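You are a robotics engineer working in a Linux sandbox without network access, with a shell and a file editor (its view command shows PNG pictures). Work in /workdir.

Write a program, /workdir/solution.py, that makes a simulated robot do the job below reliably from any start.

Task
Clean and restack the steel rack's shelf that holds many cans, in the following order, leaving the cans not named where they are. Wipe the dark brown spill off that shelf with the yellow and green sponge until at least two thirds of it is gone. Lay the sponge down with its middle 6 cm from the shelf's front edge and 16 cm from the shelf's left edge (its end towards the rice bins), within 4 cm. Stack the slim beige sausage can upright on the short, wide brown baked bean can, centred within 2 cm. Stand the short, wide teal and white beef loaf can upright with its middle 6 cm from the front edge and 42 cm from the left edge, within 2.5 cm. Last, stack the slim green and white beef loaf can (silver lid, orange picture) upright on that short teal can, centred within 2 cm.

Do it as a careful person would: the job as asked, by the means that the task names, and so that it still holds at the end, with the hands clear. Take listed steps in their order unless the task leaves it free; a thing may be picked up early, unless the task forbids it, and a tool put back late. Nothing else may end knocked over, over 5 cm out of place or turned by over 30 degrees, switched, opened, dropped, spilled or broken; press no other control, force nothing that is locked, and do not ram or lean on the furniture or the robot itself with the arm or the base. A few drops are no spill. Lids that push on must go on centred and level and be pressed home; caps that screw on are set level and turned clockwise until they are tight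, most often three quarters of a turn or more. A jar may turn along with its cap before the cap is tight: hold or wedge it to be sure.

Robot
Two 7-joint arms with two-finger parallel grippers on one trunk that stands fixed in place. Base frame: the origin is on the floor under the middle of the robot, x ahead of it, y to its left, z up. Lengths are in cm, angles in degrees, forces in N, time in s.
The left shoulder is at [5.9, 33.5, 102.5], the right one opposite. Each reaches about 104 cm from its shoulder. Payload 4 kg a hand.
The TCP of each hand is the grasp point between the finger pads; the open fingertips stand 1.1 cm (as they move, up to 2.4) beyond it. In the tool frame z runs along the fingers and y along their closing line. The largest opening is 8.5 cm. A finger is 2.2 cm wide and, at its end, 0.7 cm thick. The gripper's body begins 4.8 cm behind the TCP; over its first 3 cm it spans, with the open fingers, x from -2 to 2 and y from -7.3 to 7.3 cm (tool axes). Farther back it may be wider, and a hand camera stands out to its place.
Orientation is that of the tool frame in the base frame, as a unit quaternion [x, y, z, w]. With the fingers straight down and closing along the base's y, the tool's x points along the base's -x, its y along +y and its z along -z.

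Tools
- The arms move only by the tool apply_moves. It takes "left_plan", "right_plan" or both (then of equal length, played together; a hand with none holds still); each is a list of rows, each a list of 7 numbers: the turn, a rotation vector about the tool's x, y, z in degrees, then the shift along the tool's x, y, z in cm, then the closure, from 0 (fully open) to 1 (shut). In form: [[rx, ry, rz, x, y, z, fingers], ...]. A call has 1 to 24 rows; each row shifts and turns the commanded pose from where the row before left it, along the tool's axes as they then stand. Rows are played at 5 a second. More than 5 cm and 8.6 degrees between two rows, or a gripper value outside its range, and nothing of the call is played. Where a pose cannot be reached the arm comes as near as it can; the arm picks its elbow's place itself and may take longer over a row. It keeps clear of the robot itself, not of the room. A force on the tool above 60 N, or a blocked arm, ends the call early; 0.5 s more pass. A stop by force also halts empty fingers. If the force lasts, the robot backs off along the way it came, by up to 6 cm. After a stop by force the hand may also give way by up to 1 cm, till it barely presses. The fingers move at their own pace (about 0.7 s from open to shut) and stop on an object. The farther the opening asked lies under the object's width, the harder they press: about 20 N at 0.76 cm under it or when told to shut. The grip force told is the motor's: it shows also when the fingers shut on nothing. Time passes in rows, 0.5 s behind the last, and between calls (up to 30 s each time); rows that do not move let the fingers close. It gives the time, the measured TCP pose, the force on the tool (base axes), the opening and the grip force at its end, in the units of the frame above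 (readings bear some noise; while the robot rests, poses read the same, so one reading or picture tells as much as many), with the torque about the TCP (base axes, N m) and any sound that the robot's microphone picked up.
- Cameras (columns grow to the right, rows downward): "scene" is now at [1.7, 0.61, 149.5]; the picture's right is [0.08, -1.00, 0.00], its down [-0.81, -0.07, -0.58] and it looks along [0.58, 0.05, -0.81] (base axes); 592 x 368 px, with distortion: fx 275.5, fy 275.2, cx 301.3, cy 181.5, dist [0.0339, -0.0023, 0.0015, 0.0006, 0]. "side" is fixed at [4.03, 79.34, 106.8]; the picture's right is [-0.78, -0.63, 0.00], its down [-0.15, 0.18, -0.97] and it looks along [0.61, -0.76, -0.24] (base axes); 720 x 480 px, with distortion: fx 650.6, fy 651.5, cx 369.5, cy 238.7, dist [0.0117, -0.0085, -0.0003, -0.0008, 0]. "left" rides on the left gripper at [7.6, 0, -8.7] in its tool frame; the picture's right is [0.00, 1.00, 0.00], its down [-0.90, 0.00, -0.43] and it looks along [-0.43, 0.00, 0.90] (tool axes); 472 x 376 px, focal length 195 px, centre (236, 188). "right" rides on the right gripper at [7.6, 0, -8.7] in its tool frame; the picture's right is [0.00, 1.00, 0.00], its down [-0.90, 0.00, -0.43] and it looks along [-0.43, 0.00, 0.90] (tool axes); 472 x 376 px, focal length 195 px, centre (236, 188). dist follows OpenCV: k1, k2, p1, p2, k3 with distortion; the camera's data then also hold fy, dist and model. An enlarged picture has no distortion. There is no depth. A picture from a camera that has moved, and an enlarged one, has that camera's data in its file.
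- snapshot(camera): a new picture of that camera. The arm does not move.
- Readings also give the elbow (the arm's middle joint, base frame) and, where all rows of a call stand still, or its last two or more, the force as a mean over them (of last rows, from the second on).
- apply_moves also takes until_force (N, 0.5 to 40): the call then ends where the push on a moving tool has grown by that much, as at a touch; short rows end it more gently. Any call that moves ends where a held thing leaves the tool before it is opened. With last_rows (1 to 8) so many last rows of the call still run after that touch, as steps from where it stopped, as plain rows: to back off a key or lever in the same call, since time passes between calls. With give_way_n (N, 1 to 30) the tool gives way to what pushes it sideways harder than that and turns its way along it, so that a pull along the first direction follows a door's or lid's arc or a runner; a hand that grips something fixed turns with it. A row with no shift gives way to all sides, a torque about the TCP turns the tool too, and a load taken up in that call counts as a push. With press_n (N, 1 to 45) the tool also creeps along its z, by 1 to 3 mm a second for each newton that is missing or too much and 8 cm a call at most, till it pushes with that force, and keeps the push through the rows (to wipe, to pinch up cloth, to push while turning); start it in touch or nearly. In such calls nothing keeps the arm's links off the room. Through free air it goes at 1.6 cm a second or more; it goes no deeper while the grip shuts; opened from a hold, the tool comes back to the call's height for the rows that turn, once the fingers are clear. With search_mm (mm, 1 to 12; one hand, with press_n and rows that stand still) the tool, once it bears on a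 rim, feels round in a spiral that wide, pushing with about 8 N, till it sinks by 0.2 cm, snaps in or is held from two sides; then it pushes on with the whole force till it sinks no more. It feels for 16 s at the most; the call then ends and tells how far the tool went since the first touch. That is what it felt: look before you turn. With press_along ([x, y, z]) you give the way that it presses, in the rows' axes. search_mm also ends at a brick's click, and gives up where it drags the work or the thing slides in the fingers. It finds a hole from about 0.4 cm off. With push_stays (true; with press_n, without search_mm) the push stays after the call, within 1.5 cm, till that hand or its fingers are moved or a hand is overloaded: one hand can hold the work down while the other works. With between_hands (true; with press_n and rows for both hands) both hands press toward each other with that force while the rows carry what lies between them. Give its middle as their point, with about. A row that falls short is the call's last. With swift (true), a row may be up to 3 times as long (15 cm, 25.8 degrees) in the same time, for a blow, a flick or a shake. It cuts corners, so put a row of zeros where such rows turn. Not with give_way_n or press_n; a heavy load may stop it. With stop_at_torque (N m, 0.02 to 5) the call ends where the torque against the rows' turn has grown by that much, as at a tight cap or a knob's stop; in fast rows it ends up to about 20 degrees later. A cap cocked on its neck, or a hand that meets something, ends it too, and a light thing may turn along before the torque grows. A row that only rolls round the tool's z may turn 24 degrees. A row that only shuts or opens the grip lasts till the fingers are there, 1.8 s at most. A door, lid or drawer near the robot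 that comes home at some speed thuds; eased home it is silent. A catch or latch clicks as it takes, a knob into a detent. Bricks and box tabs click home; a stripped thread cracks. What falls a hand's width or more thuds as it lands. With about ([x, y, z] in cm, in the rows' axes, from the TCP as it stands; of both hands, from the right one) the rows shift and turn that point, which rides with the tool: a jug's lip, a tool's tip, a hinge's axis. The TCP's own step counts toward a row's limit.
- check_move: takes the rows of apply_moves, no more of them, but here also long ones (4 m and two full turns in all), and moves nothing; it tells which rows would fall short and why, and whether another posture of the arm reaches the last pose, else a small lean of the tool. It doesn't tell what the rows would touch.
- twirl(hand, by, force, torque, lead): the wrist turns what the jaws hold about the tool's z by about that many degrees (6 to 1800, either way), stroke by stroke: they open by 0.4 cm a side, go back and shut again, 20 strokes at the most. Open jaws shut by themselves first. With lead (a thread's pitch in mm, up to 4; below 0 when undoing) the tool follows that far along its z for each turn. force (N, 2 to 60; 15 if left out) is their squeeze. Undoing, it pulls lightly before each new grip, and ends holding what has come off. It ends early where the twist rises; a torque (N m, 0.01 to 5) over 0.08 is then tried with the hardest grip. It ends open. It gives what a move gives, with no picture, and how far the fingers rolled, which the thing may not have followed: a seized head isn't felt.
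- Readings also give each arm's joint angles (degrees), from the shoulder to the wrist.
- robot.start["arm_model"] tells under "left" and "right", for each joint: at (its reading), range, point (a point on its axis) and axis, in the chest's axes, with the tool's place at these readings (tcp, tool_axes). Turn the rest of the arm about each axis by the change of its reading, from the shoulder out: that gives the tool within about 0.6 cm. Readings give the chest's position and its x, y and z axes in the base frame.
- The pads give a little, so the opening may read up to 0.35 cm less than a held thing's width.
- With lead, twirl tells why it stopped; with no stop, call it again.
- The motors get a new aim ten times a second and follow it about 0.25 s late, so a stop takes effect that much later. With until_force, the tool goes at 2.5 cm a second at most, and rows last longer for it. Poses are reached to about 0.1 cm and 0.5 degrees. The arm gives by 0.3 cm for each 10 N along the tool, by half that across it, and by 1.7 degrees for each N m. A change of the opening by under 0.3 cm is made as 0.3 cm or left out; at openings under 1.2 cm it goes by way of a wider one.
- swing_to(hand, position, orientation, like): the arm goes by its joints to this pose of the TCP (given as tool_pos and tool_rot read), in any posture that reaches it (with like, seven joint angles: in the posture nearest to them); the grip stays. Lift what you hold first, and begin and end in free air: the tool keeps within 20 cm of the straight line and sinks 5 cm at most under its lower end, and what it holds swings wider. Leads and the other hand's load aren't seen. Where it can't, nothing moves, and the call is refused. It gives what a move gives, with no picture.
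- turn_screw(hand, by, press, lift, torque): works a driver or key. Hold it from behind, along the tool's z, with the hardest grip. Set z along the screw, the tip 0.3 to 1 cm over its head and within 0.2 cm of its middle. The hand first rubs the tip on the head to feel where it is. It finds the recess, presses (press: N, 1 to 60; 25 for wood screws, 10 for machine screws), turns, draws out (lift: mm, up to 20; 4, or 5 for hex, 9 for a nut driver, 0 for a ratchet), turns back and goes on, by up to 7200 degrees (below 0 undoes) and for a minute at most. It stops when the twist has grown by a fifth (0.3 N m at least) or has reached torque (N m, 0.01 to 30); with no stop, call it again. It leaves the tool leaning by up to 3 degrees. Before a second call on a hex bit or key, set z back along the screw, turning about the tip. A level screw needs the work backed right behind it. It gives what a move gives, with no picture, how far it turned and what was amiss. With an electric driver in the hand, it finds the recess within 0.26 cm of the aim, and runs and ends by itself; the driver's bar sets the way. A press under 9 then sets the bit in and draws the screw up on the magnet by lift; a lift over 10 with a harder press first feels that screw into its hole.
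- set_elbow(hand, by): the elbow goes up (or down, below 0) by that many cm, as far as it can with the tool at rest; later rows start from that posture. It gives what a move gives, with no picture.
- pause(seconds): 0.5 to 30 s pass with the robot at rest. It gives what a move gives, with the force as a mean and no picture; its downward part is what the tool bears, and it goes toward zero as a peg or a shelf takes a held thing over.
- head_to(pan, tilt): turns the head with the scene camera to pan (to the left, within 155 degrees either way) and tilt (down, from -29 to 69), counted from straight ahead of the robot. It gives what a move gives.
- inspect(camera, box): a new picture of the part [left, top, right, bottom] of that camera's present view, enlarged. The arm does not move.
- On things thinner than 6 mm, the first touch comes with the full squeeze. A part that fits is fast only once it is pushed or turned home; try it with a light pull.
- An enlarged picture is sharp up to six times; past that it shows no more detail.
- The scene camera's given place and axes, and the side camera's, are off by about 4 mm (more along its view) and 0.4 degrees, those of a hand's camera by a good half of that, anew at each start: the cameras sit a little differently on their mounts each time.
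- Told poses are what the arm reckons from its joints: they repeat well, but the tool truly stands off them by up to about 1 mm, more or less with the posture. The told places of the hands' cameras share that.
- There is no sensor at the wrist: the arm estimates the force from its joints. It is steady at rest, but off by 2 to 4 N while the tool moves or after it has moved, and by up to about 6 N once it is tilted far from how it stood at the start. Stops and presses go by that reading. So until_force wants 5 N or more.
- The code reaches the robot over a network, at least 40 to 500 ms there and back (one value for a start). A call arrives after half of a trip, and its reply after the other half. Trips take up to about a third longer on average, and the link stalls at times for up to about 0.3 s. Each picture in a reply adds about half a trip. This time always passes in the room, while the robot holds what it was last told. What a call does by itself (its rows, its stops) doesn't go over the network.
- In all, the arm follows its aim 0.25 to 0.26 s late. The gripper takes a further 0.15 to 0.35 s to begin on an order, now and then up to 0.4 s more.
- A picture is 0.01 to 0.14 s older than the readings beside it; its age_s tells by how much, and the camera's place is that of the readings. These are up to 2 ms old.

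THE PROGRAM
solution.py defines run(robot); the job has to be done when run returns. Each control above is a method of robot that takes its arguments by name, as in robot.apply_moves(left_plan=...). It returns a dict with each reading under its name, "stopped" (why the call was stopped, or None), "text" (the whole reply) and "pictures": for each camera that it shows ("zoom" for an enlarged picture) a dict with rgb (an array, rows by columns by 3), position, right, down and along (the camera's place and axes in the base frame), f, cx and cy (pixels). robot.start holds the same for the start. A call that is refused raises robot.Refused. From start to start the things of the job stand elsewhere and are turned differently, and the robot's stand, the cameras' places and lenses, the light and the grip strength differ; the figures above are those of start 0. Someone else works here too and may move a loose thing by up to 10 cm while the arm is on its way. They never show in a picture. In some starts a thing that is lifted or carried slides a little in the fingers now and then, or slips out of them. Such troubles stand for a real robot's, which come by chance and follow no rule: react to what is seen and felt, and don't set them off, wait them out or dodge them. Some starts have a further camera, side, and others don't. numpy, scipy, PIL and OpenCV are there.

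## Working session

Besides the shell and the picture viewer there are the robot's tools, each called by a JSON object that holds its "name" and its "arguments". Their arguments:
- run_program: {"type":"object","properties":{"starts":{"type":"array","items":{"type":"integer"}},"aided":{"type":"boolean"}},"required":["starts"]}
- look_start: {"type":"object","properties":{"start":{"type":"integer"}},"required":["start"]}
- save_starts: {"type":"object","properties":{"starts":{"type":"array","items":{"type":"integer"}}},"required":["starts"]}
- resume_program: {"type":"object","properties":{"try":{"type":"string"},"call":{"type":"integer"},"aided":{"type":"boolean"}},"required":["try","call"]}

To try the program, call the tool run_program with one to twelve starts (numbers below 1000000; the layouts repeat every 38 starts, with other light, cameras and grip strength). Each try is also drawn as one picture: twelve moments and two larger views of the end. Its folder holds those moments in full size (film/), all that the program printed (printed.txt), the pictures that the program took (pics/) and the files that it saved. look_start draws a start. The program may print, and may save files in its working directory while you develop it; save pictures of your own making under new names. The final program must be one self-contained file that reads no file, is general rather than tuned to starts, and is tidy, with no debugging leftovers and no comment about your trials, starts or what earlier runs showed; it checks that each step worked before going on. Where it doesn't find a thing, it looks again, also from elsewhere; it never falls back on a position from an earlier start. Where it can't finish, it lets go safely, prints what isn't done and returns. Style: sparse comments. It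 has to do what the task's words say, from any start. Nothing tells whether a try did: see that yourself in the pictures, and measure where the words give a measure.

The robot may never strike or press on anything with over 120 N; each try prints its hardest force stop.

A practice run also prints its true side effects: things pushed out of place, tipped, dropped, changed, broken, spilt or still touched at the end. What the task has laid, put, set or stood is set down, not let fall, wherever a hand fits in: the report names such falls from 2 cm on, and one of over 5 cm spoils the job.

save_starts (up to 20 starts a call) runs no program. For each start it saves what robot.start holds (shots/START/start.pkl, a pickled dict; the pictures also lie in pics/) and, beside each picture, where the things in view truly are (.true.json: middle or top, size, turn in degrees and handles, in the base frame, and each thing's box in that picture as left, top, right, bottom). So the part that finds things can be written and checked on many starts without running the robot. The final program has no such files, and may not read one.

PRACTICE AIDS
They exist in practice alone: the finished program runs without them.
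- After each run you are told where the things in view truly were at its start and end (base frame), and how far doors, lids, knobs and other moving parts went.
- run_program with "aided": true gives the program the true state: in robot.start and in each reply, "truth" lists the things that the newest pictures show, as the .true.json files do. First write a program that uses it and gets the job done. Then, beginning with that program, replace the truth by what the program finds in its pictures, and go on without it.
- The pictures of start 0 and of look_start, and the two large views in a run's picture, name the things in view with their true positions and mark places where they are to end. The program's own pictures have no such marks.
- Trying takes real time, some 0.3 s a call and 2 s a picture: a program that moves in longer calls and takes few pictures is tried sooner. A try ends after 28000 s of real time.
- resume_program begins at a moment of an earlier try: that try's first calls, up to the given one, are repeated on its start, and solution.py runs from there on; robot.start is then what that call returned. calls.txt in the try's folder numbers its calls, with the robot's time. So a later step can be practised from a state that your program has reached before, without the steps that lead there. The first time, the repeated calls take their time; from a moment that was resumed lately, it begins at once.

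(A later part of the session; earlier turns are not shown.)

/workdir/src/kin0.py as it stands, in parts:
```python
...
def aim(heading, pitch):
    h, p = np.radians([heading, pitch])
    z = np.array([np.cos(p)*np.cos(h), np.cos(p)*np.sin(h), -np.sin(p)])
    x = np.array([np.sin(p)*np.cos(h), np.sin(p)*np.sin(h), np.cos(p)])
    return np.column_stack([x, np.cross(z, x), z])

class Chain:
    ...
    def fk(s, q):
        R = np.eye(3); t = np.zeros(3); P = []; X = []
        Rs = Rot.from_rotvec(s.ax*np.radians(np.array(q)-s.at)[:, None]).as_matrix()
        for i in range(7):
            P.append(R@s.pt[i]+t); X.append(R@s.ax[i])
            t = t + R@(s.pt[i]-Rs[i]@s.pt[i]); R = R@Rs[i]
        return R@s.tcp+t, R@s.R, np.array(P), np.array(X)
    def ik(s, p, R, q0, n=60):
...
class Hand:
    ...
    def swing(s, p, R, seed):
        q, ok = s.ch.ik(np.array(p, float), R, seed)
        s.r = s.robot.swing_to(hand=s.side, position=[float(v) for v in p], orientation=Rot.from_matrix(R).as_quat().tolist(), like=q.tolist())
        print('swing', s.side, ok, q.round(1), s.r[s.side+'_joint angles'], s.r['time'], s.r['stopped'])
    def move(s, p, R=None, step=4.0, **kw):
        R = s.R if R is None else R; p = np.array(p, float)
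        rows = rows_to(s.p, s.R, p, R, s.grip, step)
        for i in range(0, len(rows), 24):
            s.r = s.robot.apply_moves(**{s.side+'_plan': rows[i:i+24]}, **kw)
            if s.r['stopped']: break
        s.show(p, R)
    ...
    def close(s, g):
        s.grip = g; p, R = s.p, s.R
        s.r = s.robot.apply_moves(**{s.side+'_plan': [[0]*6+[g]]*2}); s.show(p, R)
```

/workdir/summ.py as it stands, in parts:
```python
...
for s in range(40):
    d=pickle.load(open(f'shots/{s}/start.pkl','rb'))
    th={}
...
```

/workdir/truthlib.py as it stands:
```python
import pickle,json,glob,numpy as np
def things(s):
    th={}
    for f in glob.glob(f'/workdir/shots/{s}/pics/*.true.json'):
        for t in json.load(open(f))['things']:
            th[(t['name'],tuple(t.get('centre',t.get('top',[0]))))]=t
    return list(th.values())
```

View /workdir/v/a.png

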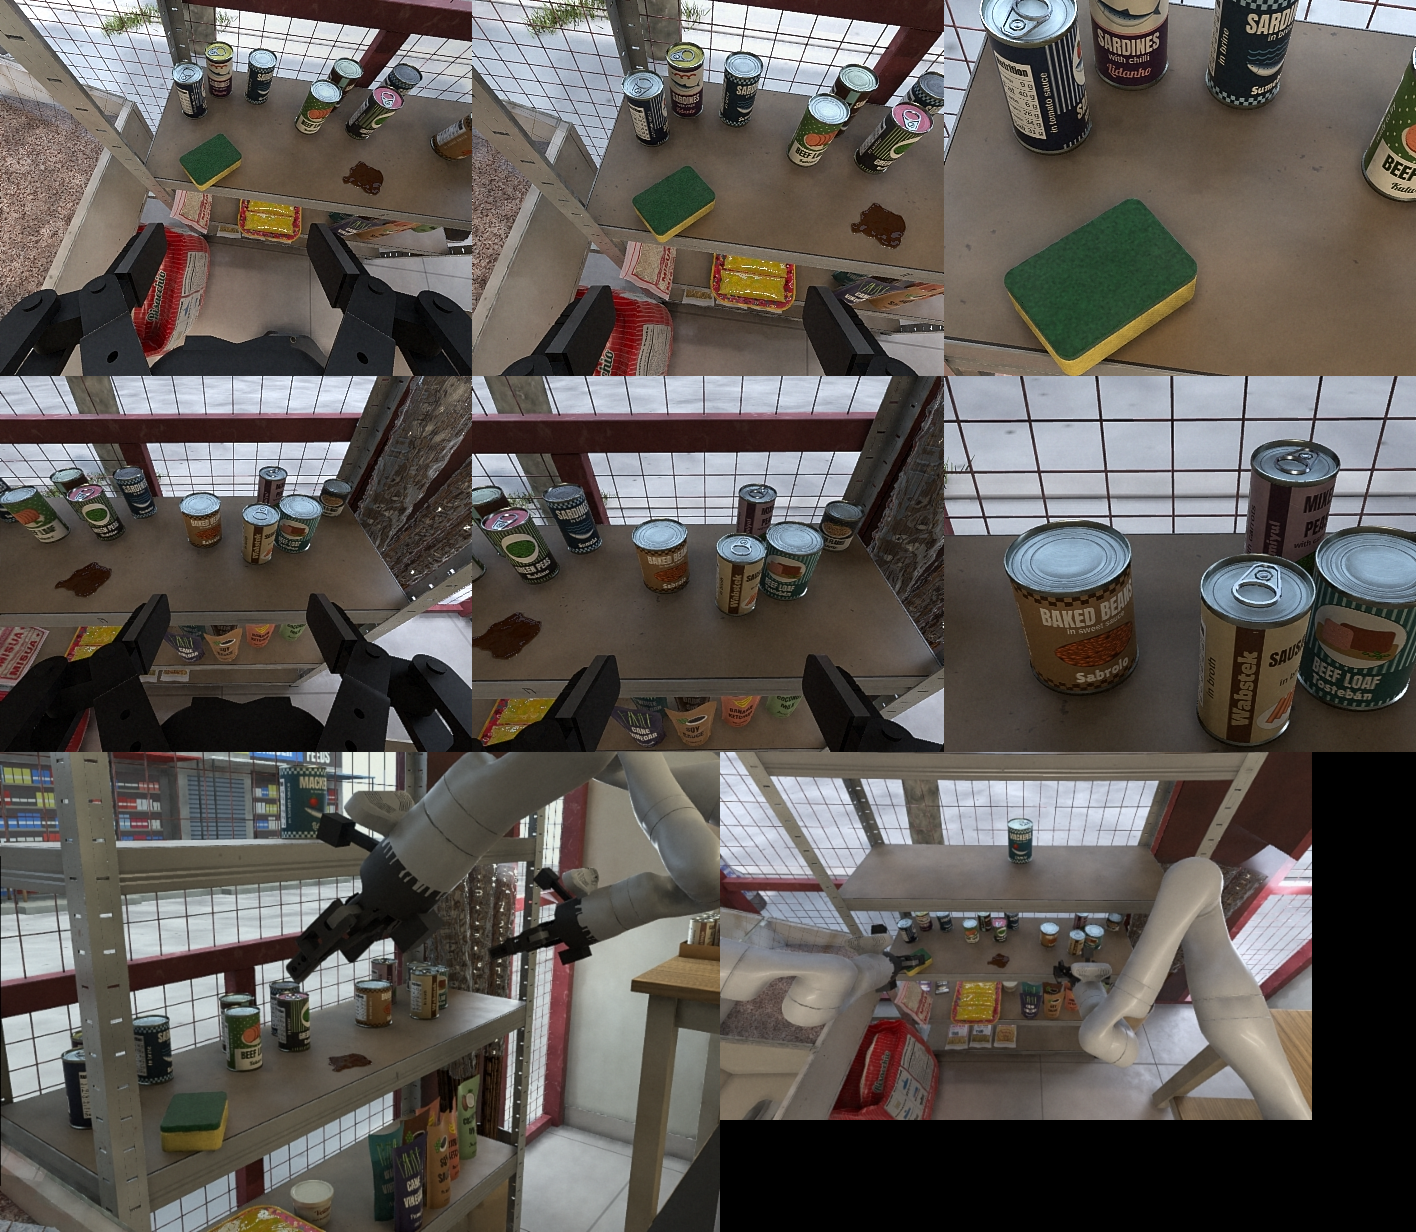

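```bash
cd /workdir; cat > src/explore1.py <<'E'

def px(c, p):
    v = np.array(p)-c['position']
    return c['cx']+c['f']*(v@c['right'])/(v@c['along']), c['cy']+c['f']*(v@c['down'])/(v@c['along'])
def run(robot):
    st = robot.start
    A, B = Hand(robot, 'left'), Hand(robot, 'right')
    out = {}
    c = st['pictures']['side']
    def shot(k, w=170):
        u, v = px(c, A.p+[0,0,w/15.])
        out[k] = (robot.inspect(camera='side', box=[int(u-w), int(max(0,v-w)), int(u+w), int(v+w)])['pictures']['zoom'], A.p, A.R, A.r['left_opening'])
        out[k+'h'] = (robot.snapshot(camera='left')['pictures']['left'], A.p, A.R, A.r['left_opening'])
    A.swing([42, 32, 100], aim(39, 90), [0, 20, 0, 100, 0, 60, 0])
    A.move([42, 32, 78], aim(39, 90))
    shot('s0')
    A.move([42, 32, 78], aim(-51, 90))
    shot('t0')
    for g in (0.15, 0.3, 0.6, 1):
        A.close(g); shot('t%d' % (g*100), 90)
    pickle.dump(out, open('out.pkl', 'wb'))
    A.move([42, 32, 95], aim(0, 90))
    A.swing([52, 20, 82], aim(-16, 50), [15, 20, 0, 100, 0, -60, 0])
    A.move([56, 20, 82], aim(20, 45))
    A.move([56, 35, 82], aim(45, 45))
    A.move([56, 35, 82], aim(0, 45))
    A.move([56, 35, 82], aim(-35, 45))
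    A.move([56, 8, 82], aim(-25, 20))
    A.move([56, 8, 82], aim(15, 20))
    A.move([52, 20, 82], aim(-16, 50))
E
cat src/kin0.py src/explore1.py > solution.py
```

```text
(no output)
```

{"name": "run_program", "arguments": {"starts": [0], "aided": true}}

```text
start 0: the program ran to its end; ended at 47 s after 28 calls; force stops 0; side effects: sponge was laid on the spill, not wiped over it; picture: runs/005_start0/film.png
truly, at the start (base frame, cm): sponge middle [64.1, 37.6, 73.8]; rack can shelf top [75.1, 4.0, 72.2], turned -90.0 degrees; sausage can middle [71.3, -19.8, 76.6], turned -54.0 degrees; baked bean can middle [76.0, -10.2, 75.9], turned -60.0 degrees; family size beef loaf can middle [74.6, -26.7, 76.1], turned -116.0 degrees; small beef loaf can middle [77.0, 19.5, 76.6], turned -82.0 degrees; tomato mackerel can middle [81.6, 0.8, 110.8], turned -85.0 degrees; green pea can middle [77.4, 8.6, 76.6], turned -61.0 degrees; soy sauce sardine can middle [83.5, 15.0, 76.6], turned -53.0 degrees; brine sardine can middle [83.0, 30.9, 76.6], turned -41.0 degrees; tomato sardine can middle [76.8, 43.5, 76.6], turned 21.0 degrees; brine sardine can middle [84.2, 4.0, 76.6], turned -49.0 degrees
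truly, at the end (base frame, cm): sponge middle [64.1, 37.6, 73.8]; rack can shelf top [75.1, 4.0, 72.2], turned -90.0 degrees; sausage can middle [71.3, -19.8, 76.6], turned -54.0 degrees; baked bean can middle [76.0, -10.2, 75.9], turned -60.0 degrees; family size beef loaf can middle [74.6, -26.7, 76.1], turned -116.0 degrees; small beef loaf can middle [77.0, 19.5, 76.6], turned -82.0 degrees; green pea can middle [77.4, 8.6, 76.6], turned -61.0 degrees; soy sauce sardine can middle [83.5, 15.0, 76.6], turned -53.0 degrees; brine sardine can middle [83.0, 30.9, 76.6], turned -41.0 degrees; tomato sardine can middle [76.8, 43.5, 76.6], turned 21.0 degrees; brine sardine can middle [84.2, 4.0, 76.6], turned -49.0 degrees; chilli sardine can middle [83.4, 39.1, 76.6], turned -83.0 degrees; vermicelli pack middle [62.8, 43.5, 50.1], turned 0.0 degrees; cooking oil bag middle [61.7, 20.3, 41.8], turned -90.0 degrees; cooking oil bag middle [67.9, 19.8, 41.8], turned -91.0 degrees; cane vinegar pouch middle [62.8, -3.6, 47.5], turned -90.0 degrees
truly, parts that move: red rice glass lid turns from 0 (shut) to 122 (open) degrees: -0 at the start, -0 to -0 on the way, -0 at the end
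 104.1, -0.4, 65.9, -39.8] 10.0 None
left t 11.9 p [42.   31.93 77.97] err [ 0.   -0.07 -0.03] 0.1 q [4.6, 33.3, 4.1, 122.7, -5.5, 24.1, -35.2] el [29.1, 31.7, 137.57] F [2.5, 0.3, -0.3] op 8.52 0.0 None
left t 15.7 p [42.03 31.99 78.03] err [ 0.03 -0.01  0.03] 0.3 q [-12.3, 35.1, -18.8, 122.2, 25.1, 26.1, 24.8] el [29.32, 38.7, 137.0] F [1.6, 0.5, 0.6] op 8.52 0.2 None
left t 17.8 p [42.03 32.   78.02] err [ 0.    0.01 -0.01] 0.3 q [-12.3, 35.1, -18.7, 122.2, 25.0, 26.1, 24.7] el [29.32, 38.7, 137.0] F [1.5, 0.3, 0.8] op 7.25 0.1 None
left t 19.8 p [42.03 32.   78.02] err [0. 0. 0.] 0.0 q [-12.3, 35.1, -18.7, 122.2, 25.0, 26.1, 24.7] el [29.32, 38.7, 137.0] F [1.5, 0.4, 0.8] op 5.92 0.1 None
left t 21.8 p [42.03 32.   78.02] err [0. 0. 0.] 0.0 q [-12.3, 35.1, -18.7, 122.2, 25.0, 26.1, 24.7] el [29.32, 38.7, 137.0] F [1.6, 0.5, 0.8] op 3.44 0.1 None
left t 23.9 p [42.03 32.   78.02] err [0. 0. 0.] 0.0 q [-12.3, 35.1, -18.7, 122.2, 25.0, 26.1, 24.7] el [29.32, 38.7, 137.0] F [1.6, 0.4, 0.7] op 0.0 14.3 None
left t 26.7 p [42.07 32.07 94.93] err [ 0.07  0.07 -0.07] 0.5 q [-10.9, 14.7, -14.7, 109.3, 4.1, 56.9, -5.7] el [16.3, 35.49, 143.19] F [2.8, 1.1, -1.0] op 0.0 14.3 None
swing left True [ 15.   35.   -0.5 138.1   0.3 -33.1   0.4] [14.7, 35.1, -1.1, 138.1, -0.7, -33.1, 1.2] 32.1 None
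left t 34.0 p [56.02 19.93 82.1 ] err [ 0.02 -0.07  0.1 ] 0.2 q [54.3, 43.2, 27.5, 124.5, -60.7, -21.0, 5.6] el [23.4, 9.79, 132.99] F [1.8, 1.2, -1.6] op 0.0 14.1 None
left t 35.7 p [56.1  35.04 81.99] err [ 0.1   0.04 -0.01] 0.2 q [51.6, 49.2, 44.4, 122.7, -85.1, -9.4, 17.1] el [26.51, 8.32, 129.59] F [2.0, -0.1, -0.4] op 0.0 14.7 None
left t 38.2 p [55.96 34.98 82.03] err [-0.04 -0.02  0.03] 0.2 q [-3.5, 38.7, 0.7, 137.9, 4.5, -41.7, -0.7] el [32.2, 35.21, 135.3] F [2.5, -0.1, -0.1] op 0.0 14.3 None
left t 40.2 p [56.02 35.07 81.95] err [ 0.02  0.07 -0.05] 0.3 q [-43.5, 44.8, -26.3, 124.4, 67.4, -22.7, -7.3] el [26.89, 53.7, 132.6] F [4.9, 1.0, 1.1] op 0.0 14.1 None
left t 42.4 p [55.8   7.98 82.05] err [-0.2  -0.02  0.05] 0.4 q [11.2, 65.3, -21.5, 137.0, -2.6, -90.2, 19.4] el [43.49, 26.1, 120.19] F [4.2, 1.5, 0.0] op 0.0 14.4 None
left t 44.3 p [56.04  8.06 81.96] err [ 0.04  0.06 -0.04] 0.0 q [29.3, 69.2, -38.2, 114.2, -61.1, -100.3, 18.7] el [40.51, 14.4, 117.8] F [4.5, 0.5, -3.6] op 0.0 14.3 None
left t 46.4 p [51.95 19.89 82.01] err [-0.05 -0.11  0.01] 0.2 q [-18.2, 47.1, -48.1, 137.1, -38.6, -45.7, 49.9] el [34.79, 43.22, 131.51] F [2.9, 1.6, -1.2] op 0.0 14.4 None
```

```bash
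cd /workdir; python3 - <<'E'
import pickle,cv2,numpy as np
o=pickle.load(open('runs/005_start0/out.pkl','rb'))
def rect(k,ax,z0=-32,S=20):
    c,p,R,op=o[k]
    a=np.arange(-12,12,1/S); z=np.arange(z0,4,1/S)
    Aa,Z=np.meshgrid(a,z)
    P=p+Aa[...,None]*R[:,ax]+Z[...,None]*R[:,2]-c['position']
    u=c['cx']+c['f']*(P@c['right'])/(P@c['along']); v=c['cy']+c['f']*(P@c['down'])/(P@c['along'])
    im=cv2.remap(c['rgb'],u.astype('f4')-.5,v.astype('f4')-.5,cv2.INTER_LINEAR)
    im=((im/255.)**.6*255).astype('u1')
    for t in range(-12,12,2):
        x=int((t+12)*S); im[::4,x]=(255,255,0); cv2.putText(im,str(t),(x,12),0,.4,(255,0,0))
    for t in range(z0,4,2):
        y=int((t-z0)*S); im[y,::4]=(255,255,0); cv2.putText(im,str(t),(0,y),0,.4,(255,0,0))
    return im
a=np.hstack([rect('s0',0),rect('t0',1),np.vstack([rect('t30',1,-14),rect('t100',1,-14)])])
cv2.imwrite('v/a.png',a[...,::-1])
E
```

```text
(no output)
```

View /workdir/v/a.png

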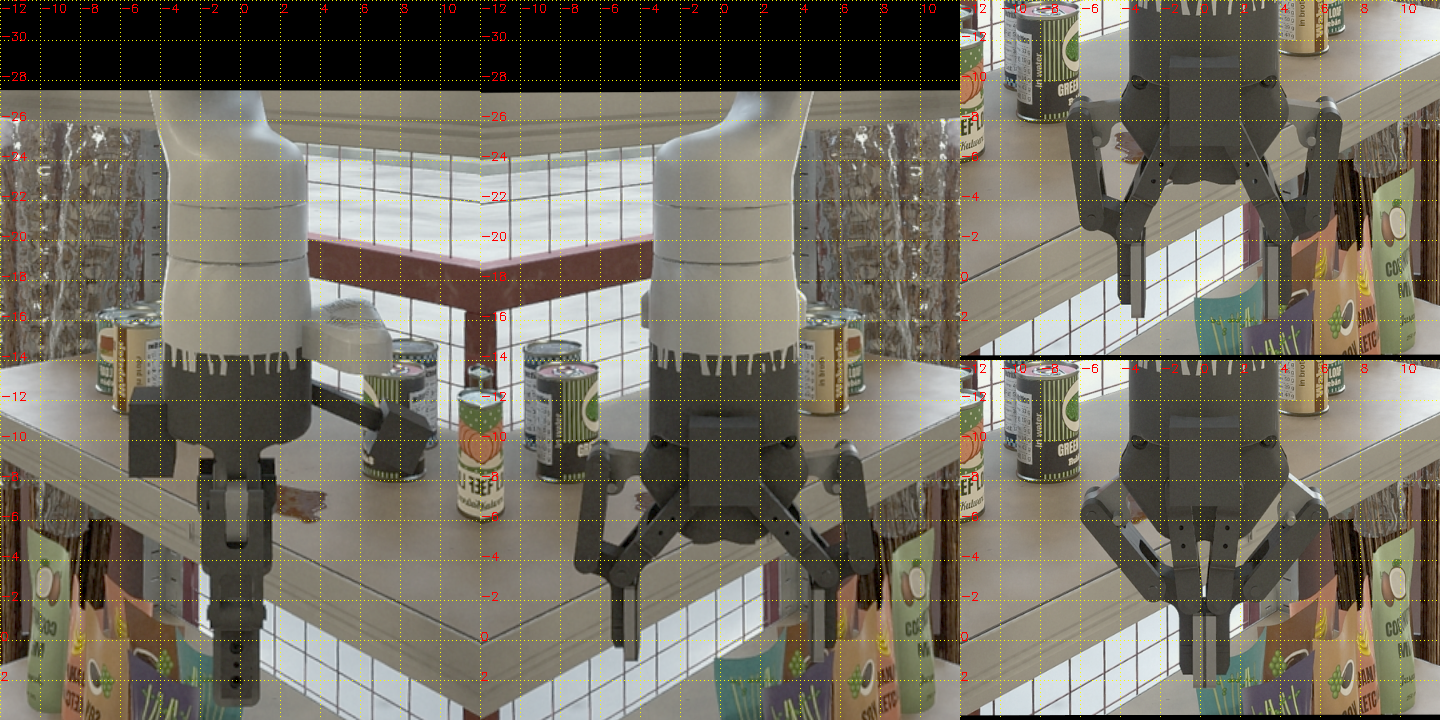

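```bash
cd /workdir; cat > iktest.py <<'E'
import sys; sys.path.insert(0,'/workdir/src')
from kin0 import *
np.set_printoptions(precision=1,suppress=True,linewidth=200)
d=pickle.load(open('/workdir/shots/0/start.pkl','rb')); c=Chain(d,'left')
seq=[(None,None,[14.7, 35.1, -1.1, 138.1, -0.7, -33.1, 1.2]),
([56, 20, 82], aim(20, 45),[54.3, 43.2, 27.5, 124.5, -60.7, -21.0, 5.6]),
([56, 35, 82], aim(45, 45),[51.6, 49.2, 44.4, 122.7, -85.1, -9.4, 17.1]),
([56, 35, 82], aim(0, 45),[-3.5, 38.7, 0.7, 137.9, 4.5, -41.7, -0.7]),
([56, 35, 82], aim(-35, 45),[-43.5, 44.8, -26.3, 124.4, 67.4, -22.7, -7.3]),
([56, 8, 82], aim(-25, 20),[11.2, 65.3, -21.5, 137.0, -2.6, -90.2, 19.4]),
([56, 8, 82], aim(15, 20),[29.3, 69.2, -38.2, 114.2, -61.1, -100.3, 18.7]),
([52, 20, 82], aim(-16, 50),[-18.2, 47.1, -48.1, 137.1, -38.6, -45.7, 49.9])]
for (_,_,q),(p,R,q1) in zip(seq,seq[1:]):
    p0,R0,_,_=c.fk(q); w=Rot.from_matrix(R0.T@R).as_rotvec()
    for t in np.linspace(0,1,20):
        q,ok=c.ik(p0+t*(np.array(p)-p0),R0@Rot.from_rotvec(w*t).as_matrix(),q)
    print(q,np.array(q1),c.fk(q)[2][3],c.fk(q1)[2][3])
E
python3 iktest.py
```

```text
[ 51.2  42.6  23.  124.5 -63.4 -24.    8.9] [ 54.3  43.2  27.5 124.5 -60.7 -21.    5.6] [ 24.4  11.  133.3] [ 23.4   9.8 133. ]
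[ 51.2  48.8  43.5 122.7 -86.4 -10.3  18.6] [ 51.6  49.2  44.4 122.7 -85.1  -9.4  17.1] [ 26.6   8.5 129.8] [ 26.5   8.2 129.6]
[  1.2  38.8   7.4 138.1   9.7 -42.3  -7.2] [ -3.5  38.7   0.7 137.9   4.5 -41.7  -0.7] [ 32.4  33.  135.2] [ 32.2  35.1 135.3]
[-37.   42.5 -17.1 124.4  71.8 -28.6 -13.8] [-43.5  44.8 -26.3 124.4  67.4 -22.7  -7.3] [ 28.3  50.5 133.6] [ 27.   53.7 132.5]
[  8.   66.8 -25.4 136.5  -2.2 -90.3  23.9] [ 11.2  65.3 -21.5 137.   -2.6 -90.2  19.4] [ 44.3  28.2 119.3] [ 43.5  26.2 120.3]
[  28.3   70.   -40.   114.2  -60.4 -101.8   19.5] [  29.3   69.2  -38.2  114.2  -61.1 -100.3   18.7] [ 41.   14.9 117.3] [ 40.5  14.4 117.8]
[-15.6  44.6 -43.2 137.1 -35.1 -42.7  45.3] [-18.2  47.1 -48.1 137.1 -38.6 -45.7  49.9] [ 34.   41.5 132.7] [ 34.7  43.2 131.5]
```

```bash
cd /workdir; cat >> src/kin0.py <<'E'

def px(c, p):
    v = np.array(p)-c['position']
    return c['cx']+c['f']*(v@c['right'])/(v@c['along']), c['cy']+c['f']*(v@c['down'])/(v@c['along'])
def spo(r):
    t = [t for t in r['truth'] if t['name'] == 'sponge']
    if not t: return None
    t = t[0]; c = np.array(t['corners'])[:, :2]; e = c[1]-c[0]; e2 = c[2]-c[1]
    if np.hypot(*e2) > np.hypot(*e): e = e2
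    return np.array(t['centre']), round((np.degrees(np.arctan2(e[1], e[0]))+90) % 180-90), t['top_z']
E
cat > src/explore1.py <<'E'

def run(robot):
    st = robot.start
    T = {t['name']: t for t in st['truth']}
    top = T['rack can shelf']['top']; F = top[0]-15; L = top[1]+46; Z = 72.2
    A, B = Hand(robot, 'left'), Hand(robot, 'right')
    side = st['pictures']['side']
    def shot(p, w=70):
        u, v = px(side, p)
        r = robot.inspect(camera='side', box=[int(u-w*1.5), int(v-w), int(u+w*1.5), int(v+w)]); print('   sponge', spo(r)); return spo(r)
    c, yaw, _ = spo(st)
    A.swing([F-8, 20, 86], aim(-16, 55), [15, 20, 0, 100, 0, -20, 0])
    A.close(0.6)
    def tip(p, h, pitch=50): R = aim(h, pitch); return np.array(p)-R@[-1.1, 0, 2.2], R
    A.move(*tip([c[0], c[1], Z+5], 0))
    A.move(*tip([c[0], c[1], Z+2.0], 0), step=0.3, until_force=6); shot(c)
    z = (A.p+A.R@[-1.1, 0, 2.2])[2]; print(z-Z)
    A.move(*tip([c[0], c[1], z-0.2], -35)); shot(c)
    A.move(*tip([c[0]+3, c[1], z-0.2], -35), step=1); shot(c)
    A.move(*tip([c[0], c[1], z-0.2], -35), step=1); shot(c)
    A.move(*tip([c[0], c[1], Z+6], -35)); c, yaw, _ = shot(c)
    A.close(0)
    h = yaw-20*np.sign(yaw) if abs(yaw) > 20 else 0
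    h = np.clip(h, -35, 50)
    A.move([c[0], c[1], Z+7], aim(h, 45))
    A.move([c[0], c[1], Z+3], aim(h, 45), step=1); shot(c)
    for g in (0.3, 0.36, 0.42, 0.5, 1.0):
        A.close(g); shot(c)
    A.move(A.p+[0, 0, 2]); shot(c)
    robot.snapshot(camera='left')
    s = np.array([F+6, L-42])
    A.move([s[0], s[1]+7, Z+5], aim(0, 45))
    r = robot.pause(seconds=0.5); print(r['left_wrist_force'])
    robot.snapshot(camera='left')
    A.move([s[0], s[1]+7, Z+2.0], aim(0, 45), step=0.3, until_force=6); shot([*s, Z])
    z = A.p[2]-0.15
    for dy in (-8, 8, -8, 8):
        A.move([s[0], s[1]+dy, z], aim(0, 45), step=1.5); shot([*s, Z])
    A.move(A.p+[0, 0, 4]); shot([*s, Z]); robot.snapshot(camera='left')
E
cat src/kin0.py src/explore1.py > solution.py
cat > mont.py <<'E'
import sys,glob,cv2,numpy as np
def mont(files,cols,w,out='/workdir/v/a.png',h=None):
    ims=[]
    for f in files:
        im=cv2.imread(f) if isinstance(f,str) else f
        H=h or int(w*0.72); s=min(w/im.shape[1],H/im.shape[0]); im=cv2.resize(im,None,fx=s,fy=s,interpolation=cv2.INTER_AREA)
        b=np.zeros((H,w,3),'u1'); b[:im.shape[0],:im.shape[1]]=im[:H,:w]
        if isinstance(f,str): cv2.putText(b,f.split('/')[-1][:-4],(2,12),0,.45,(0,255,255),1)
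        ims.append(b)
    while len(ims)%cols: ims.append(ims[0]*0)
    cv2.imwrite(out,np.vstack([np.hstack(ims[i:i+cols]) for i in range(0,len(ims),cols)]))
if __name__=='__main__':
    mont(sys.argv[3:],int(sys.argv[1]),int(sys.argv[2]))
E
```

```text
(no output)
```

{"name": "run_program", "arguments": {"starts": [10], "aided": true}}

```text
start 10: the program ran to its end; ended at 73 s after 46 calls; force stops 0; side effects: sponge is still touched; picture: runs/006_start10/film.png
truly, at the start (base frame, cm): sponge middle [66.1, 17.0, 73.8]; rack can shelf top [75.0, -1.0, 72.2], turned -90.0 degrees; sausage can middle [71.3, -24.8, 76.6], turned -54.0 degrees; baked bean can middle [76.5, -11.1, 75.9], turned -95.0 degrees; family size beef loaf can middle [74.6, -31.7, 76.1], turned -116.0 degrees; small beef loaf can middle [77.0, 14.5, 76.6], turned -82.0 degrees; tomato mackerel can middle [81.6, -4.2, 110.8], turned -85.0 degrees
truly, at the end (base frame, cm): sponge middle [66.4, 11.9, 76.2]; rack can shelf top [75.0, -1.0, 72.2], turned -90.0 degrees; sausage can middle [71.3, -24.8, 76.6], turned -54.0 degrees; baked bean can middle [76.5, -11.1, 75.9], turned -95.0 degrees; family size beef loaf can middle [74.6, -31.7, 76.1], turned -116.0 degrees; small beef loaf can middle [77.0, 14.5, 76.6], turned -82.0 degrees; green pea can middle [77.4, 3.6, 76.6], turned -61.0 degrees; soy sauce sardine can middle [83.5, 10.0, 76.6], turned -53.0 degrees; brine sardine can middle [84.2, -1.0, 76.6], turned -49.0 degrees; brine sardine can middle [83.0, 25.9, 76.6], turned -41.0 degrees; chilli sardine can middle [83.4, 34.1, 76.6], turned -83.0 degrees; tomato sardine can middle [76.8, 38.5, 76.6], turned 21.0 degrees; tomato mackerel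 can middle [81.6, -4.2, 110.8], turned -85.0 degrees; cooking oil bag middle [67.9, 14.8, 41.8], turned -91.0 degrees; cooking oil bag middle [61.7, 15.3, 41.8], turned -90.0 degrees; white vinegar pouch middle [67.9, -9.1, 47.7], turned -90.0 degrees
37] err [-0.02 -0.02  0.04] 0.3 q [69.0, 78.4, 66.6, 92.9, -48.5, 26.2, -40.6] el [21.7, -5.29, 110.39] F [-2.1, -2.1, 5.4] op 4.88 6.3 None
   sponge (array([66.4, 17.4, 73.8]), 52, 75.5)
left t 42.0 p [66.16 17.13 75.46] err [ 0.06 -0.04  0.09] 0.2 q [69.0, 78.3, 66.7, 92.7, -48.4, 26.3, -40.7] el [21.7, -5.29, 110.39] F [-1.8, -1.1, 7.4] op 4.12 8.8 None
   sponge (array([66.4, 17.4, 73.8]), 52, 75.5)
left t 44.8 p [66.18 17.06 75.9 ] err [ 0.02 -0.07  0.44] 0.3 q [69.2, 78.0, 66.9, 92.8, -47.9, 26.4, -40.5] el [21.51, -5.31, 110.6] F [-3.7, -1.8, 12.4] op 1.68 32.5 None
   sponge (array([66.6, 17.4, 73.9]), 45, 75.9)
left t 47.1 p [66.12 17.19 77.28] err [-0.06  0.13 -0.62] 0.5 q [69.1, 76.1, 67.4, 93.2, -46.9, 27.2, -39.7] el [21.49, -5.0, 112.0] F [-2.9, -4.2, 3.7] op 0.68 20.0 None
   sponge (array([66.5, 17.6, 74.2]), 42, 76.9)
left t 50.7 p [66.07 10.05 77.25] err [0.07 0.05 0.05] 0.7 q [47.2, 54.1, 23.9, 107.3, -27.7, -17.6, -10.1] el [29.72, 8.3, 126.89] F [-2.1, -0.9, 3.8] op 0.64 18.7 None
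[-2.0, -1.1, 4.0]
left t 54.7 p [66.13 10.04 77.  ] err [0.13 0.04 2.8 ] 0.7 q [45.8, 54.2, 22.3, 107.6, -26.6, -19.2, -10.6] el [30.3, 8.78, 126.9] F [-1.3, -0.6, 6.1] op 0.64 19.5 stopped in row 5 (left hand): the force on the tool changed by as much as was asked; the commanded pose now lies on the row's line, as far along as the tool got
   sponge (array([66.7, 10.5, 74.1]), 3, 76.9)
left t 58.4 p [65.99 -4.79 76.92] err [-0.01  0.21  0.07] 0.7 q [71.0, 67.5, 48.2, 87.6, -43.3, 8.9, -17.5] el [19.39, -3.7, 118.2] F [-0.7, 0.6, 4.8] op 0.6 17.8 None
   sponge (array([66.6, -3.8, 74.2]), -4, 77.1)
left t 62.0 p [66.03 10.35 76.72] err [ 0.03 -0.65 -0.13] 1.3 q [42.8, 53.6, 19.3, 108.2, -24.5, -20.5, -10.1] el [31.3, 10.3, 127.3] F [-0.6, -4.6, 6.5] op 0.4 15.6 None
   sponge (array([66.8,  7.6, 74.3]), 10, 77.4)
left t 65.6 p [66.15 -4.43 76.54] err [ 0.15  0.57 -0.31] 1.2 q [71.0, 68.2, 48.6, 87.5, -44.3, 8.9, -16.8] el [19.5, -3.9, 117.71] F [-2.4, 1.8, 5.9] op 0.33 14.1 None
   sponge (array([66.4, -2.2, 74.1]), 17, 76.6)
left t 69.4 p [65.99 10.31 76.84] err [-0.01 -0.69 -0.01] 0.7 q [43.8, 53.6, 20.3, 108.1, -25.9, -19.8, -9.4] el [30.89, 9.9, 127.3] F [-2.4, -4.8, 3.5] op 0.29 13.5 None
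   sponge (array([66.4, 11.8, 73.9]), 12, 76.3)
left t 71.1 p [66.01 10.77 80.48] err [ 0.02  0.46 -0.36] 0.6 q [45.6, 49.1, 23.5, 108.4, -26.8, -14.6, -7.5] el [28.79, 10.59, 129.88] F [-0.3, -2.6, 1.4] op 0.29 13.4 None
   sponge (array([66.4, 11.9, 76.2]), 9, 80.1)
```

```bash
cd /workdir; head -24 runs/006_start10/printed.txt | sed 's/q \[.*el \[[^]]*\]//' | cut -c1-150; python3 mont.py 5 320 $(ls runs/006_start10/pics/*.png | grep -v 000_)
```

```text
swing left True [ 14.9  25.6  -0.6 132.2   0.4 -12.8   0.2] [15.7, 25.5, 0.3, 132.0, 1.4, -12.3, -0.9] 8.4 None
left t 10.3 p [52.05 19.98 86.01] err [ 0.03 -0.03  0.03] 0.4  F [-1.8, -0.6, 0.6] op 3.41 0.1 None
left t 12.0 p [65.57 17.03 79.59] err [ 0.04  0.03 -0.  ] 0.1  F [-1.7, -1.2, 1.2] op 3.41 0.1 None
left t 15.2 p [65.55 17.01 77.33] err [0.02 0.01 0.74] 0.6  F [-1.9, -1.8, 3.3] op 3.41 0.3 stopped in row 10 (left hand): the force on the tool chang
   sponge (array([66.1, 17. , 73.8]), -90, 75.4)
2.743784484956336
left t 17.6 p [65.66 17.36 77.26] err [0.03 0.03 0.12] 0.8  F [-2.0, -2.2, 5.0] op 3.41 0.0 None
   sponge (array([66.1, 17. , 73.8]), 66, 75.5)
left t 19.7 p [68.54 17.16 77.27] err [-0.09 -0.17  0.13] 0.4  F [-4.1, -2.0, 6.8] op 3.41 0.8 None
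   sponge (array([68. , 17.1, 74.4]), 58, 77.4)
left t 21.8 p [66.02 17.54 77.17] err [0.39 0.21 0.03] 0.5  F [1.3, -0.5, 4.8] op 3.41 0.2 None
   sponge (array([66.7, 17.3, 73.8]), 57, 75.6)
left t 23.7 p [65.22 17.26 80.07] err [-0.41 -0.07 -0.52] 0.5  F [-0.8, -3.0, -0.1] op 3.41 0.0 None
   sponge (array([66.2, 17.2, 73.8]), 57, 75.4)
left t 26.5 p [65.24 17.28 80.09] err [0.02 0.02 0.02] 0.0  F [-0.8, -3.3, -0.1] op 8.52 0.0 None
left t 29.6 p [66.26 17.16 79.21] err [ 0.06 -0.04  0.01] 0.3  F [-2.1, -1.8, 2.7] op 8.52 0.1 None
left t 31.6 p [66.2  17.2  75.18] err [ 0.    0.   -0.02] 0.4  F [-1.0, -2.2, 2.5] op 8.52 0.0 None
   sponge (array([66.2, 17.2, 73.8]), 57, 75.4)
left t 34.1 p [66.16 17.19 75.28] err [-0.04 -0.01  0.1 ] 0.2  F [-2.0, -1.6, 3.6] op 6.04 3.8 None
   sponge (array([66.3, 17.3, 73.8]), 53, 75.4)
left t 37.0 p [66.12 17.19 75.33] err [-0.04  0.    0.05] 0.4  F [-2.1, -0.9, 5.7] op 5.49 4.8 None
   sponge (array([66.4, 17.3, 73.8]), 52, 75.4)
left t 39.7 p [66.1  17.17 75.37] err [-0.02 -0.02  0.04] 0.3  F [-2.1, -2.1, 5.4] op 4.88 6.3 None
   sponge (array([66.4, 17.4, 73.8]), 52, 75.5)
```

View /workdir/v/a.png

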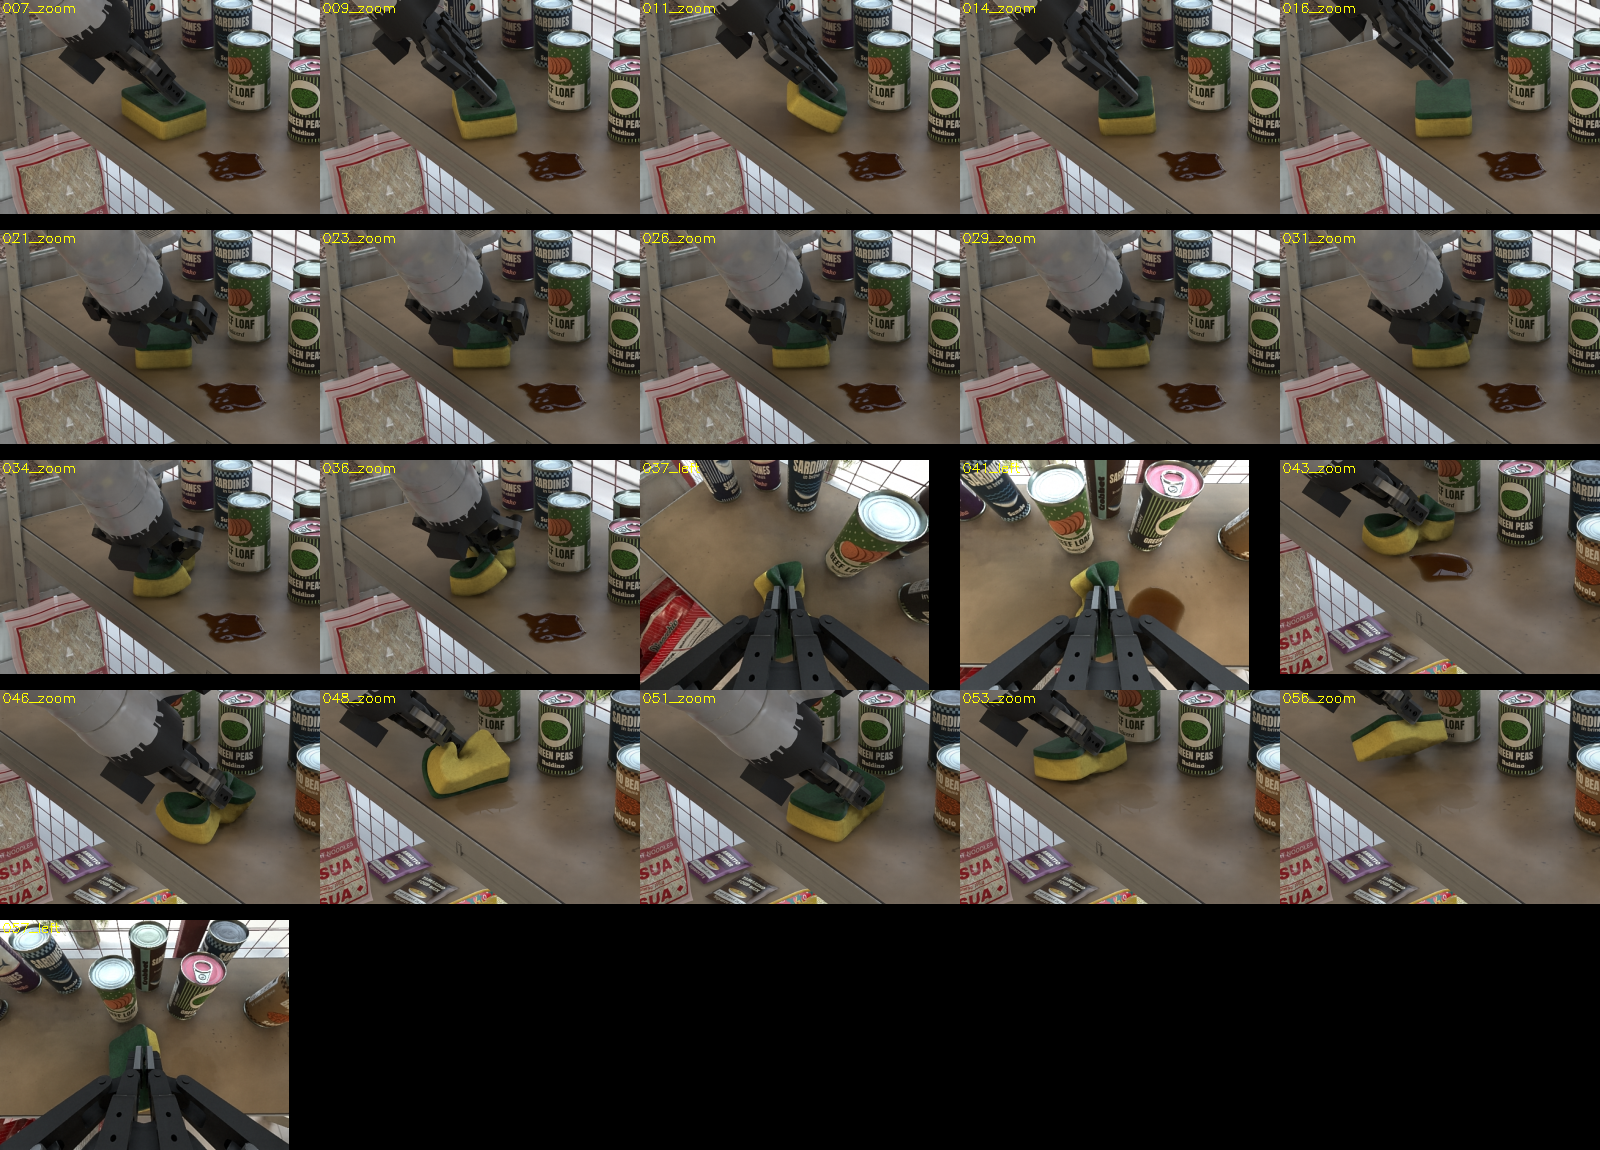

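```bash
cd /workdir; cat > src/p10_view.py <<'E'

class View:
    """A picture with its camera."""

    def __init__(self, pic):
        self.pic = pic
        self.rgb = np.asarray(pic["rgb"], np.float32)
        self.eye = np.asarray(pic["position"], float)
        self.axes = np.array([pic["right"], pic["down"], pic["along"]], float)
        self.edge_maps = {}

    def project(self, points):
        pic = self.pic
        local = (np.asarray(points, float) - self.eye) @ self.axes.T
        depth = np.maximum(local[..., 2], 0.05)
        x, y = local[..., 0] / depth, local[..., 1] / depth
        if pic.get("dist") is not None:
            k1, k2, p1, p2, k3 = pic["dist"]
            r2 = np.minimum(x * x + y * y, 4.0)
            gain = 1 + r2 * (k1 + r2 * (k2 + r2 * k3))
            x, y = (x * gain + 2 * p1 * x * y + p2 * (r2 + 2 * x * x),
                    y * gain + 2 * p2 * x * y + p1 * (r2 + 2 * y * y))
        return np.stack([pic["cx"] - 0.5 + pic["f"] * x,
                         pic["cy"] - 0.5 + pic.get("fy", pic["f"]) * y], -1)

    def shows(self, uv, border=1):
        rows, cols = self.rgb.shape[:2]
        return ((uv[..., 0] >= border) & (uv[..., 0] <= cols - 1 - border)
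                & (uv[..., 1] >= border) & (uv[..., 1] <= rows - 1 - border))

    @staticmethod
    def read(image, uv):
        flat = np.clip(uv.reshape(-1, 2), -5, 5000).astype(np.float32)
        count = len(flat)
        flat = np.pad(flat, ((0, -count % 1024), (0, 0))).reshape(-1, 1024, 2)
        values = cv2.remap(image, flat, None, cv2.INTER_LINEAR)
        return values.reshape(-1, *image.shape[2:])[:count].reshape(*uv.shape[:-1], *image.shape[2:])

    def colours(self, points):
        return self.read(self.rgb, self.project(points))
E
cat > avg.py <<'E'
from truthlib import *
import cv2
exec(open('src/p10_view.py').read())
S=7
acc=[0,0];n=[0,0]
for s in range(40):
    d=pickle.load(open(f'shots/{s}/start.pkl','rb')); v=View(d['pictures']['scene'])
    top=[t for t in things(s) if t['name']=='rack can shelf'][0]['top']; F=top[0]-15; L=top[1]+46
    l,z=np.meshgrid(np.arange(-10,102,1/S),np.arange(145,0,-1/S))
    P=np.stack([F+0*l,L-l,z],-1); acc[0]+=v.colours(P); n[0]+=v.shows(v.project(P))
a=(acc[0]/np.maximum(n[0],1)[...,None]*1.3).clip(0,255).astype('u1')
for t in range(0,145,10): y=int((145-t)*S); a[y,:12]=(255,255,0); cv2.putText(a,str(t),(14,y),0,.4,(255,255,0))
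for t in (0,4,46,88,92): x=int((t+10)*S); a[::10,x]=(255,255,0)
o=pickle.load(open('runs/004_start0/out.pkl','rb'))
def rect(k,f,ra,rb,S):
    v=View(o[k]); A,B=np.meshgrid(np.arange(*ra,1/S),np.arange(*rb,-1/S)); im=(v.colours(f(A,B))*1.4).clip(0,255).astype('u1')
    for t in range(ra[0],ra[1],2): x=int((t-ra[0])*S); im[::8,x]=(255,255,0); cv2.putText(im,str(t),(x,10),0,.35,(255,0,0))
    for t in range(rb[0],rb[1],-2): y=int((rb[0]-t)*S); im[y,::8]=(255,255,0); cv2.putText(im,str(t),(0,y),0,.35,(255,0,0))
    return im
topf=lambda l,d:np.stack([60.1+d,50-l,72.2+0*l],-1)
frf=lambda l,z:np.stack([60.1+0*l,50-l,z],-1)
b=np.vstack([np.hstack([rect('leftz2',topf,(-6,18),(20,-6),15),rect('right',topf,(74,98),(20,-6),15)]),np.hstack([rect('side',frf,(-6,18),(108,66),15),rect('side',frf,(74,98),(108,66),15)])])
H=max(a.shape[0],b.shape[0]); pad=lambda i:np.pad(i,((0,H-i.shape[0]),(0,0),(0,0)))
cv2.imwrite('v/a.png',np.hstack([pad(a),pad(b)])[...,::-1])
E
python3 avg.py
```

```text
Traceback (most recent call last):
  File "/workdir/avg.py", line 12, in <module>
    for t in range(0,145,10): y=int((145-t)*S); a[y,:12]=(255,255,0); cv2.putText(a,str(t),(14,y),0,.4,(255,255,0))
                                                ~^^^^^^^
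IndexError: index 1015 is out of bounds for axis 0 with size 1015
```

View /workdir/v/a.png

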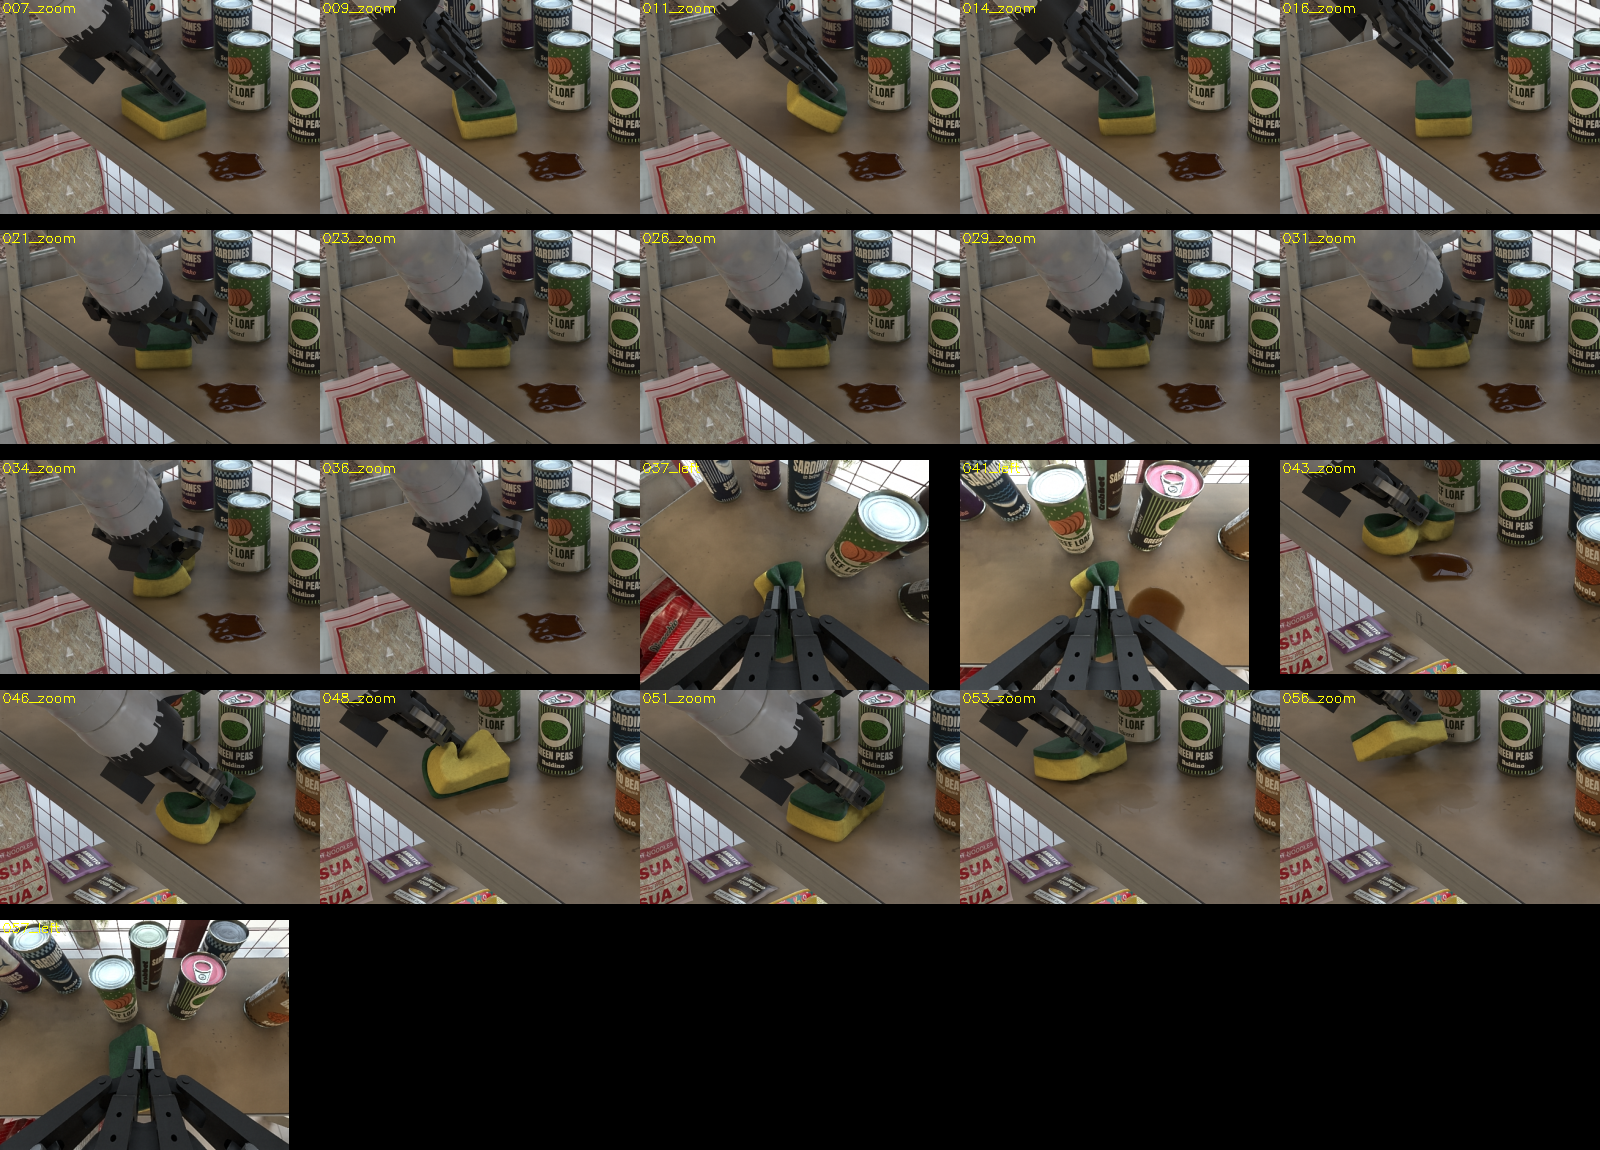

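```bash
cd /workdir; rm v/a.png; sed -i 's/for t in range(0,145,10)/for t in range(10,145,10)/' avg.py; python3 avg.py
```

```text
(no output)
```

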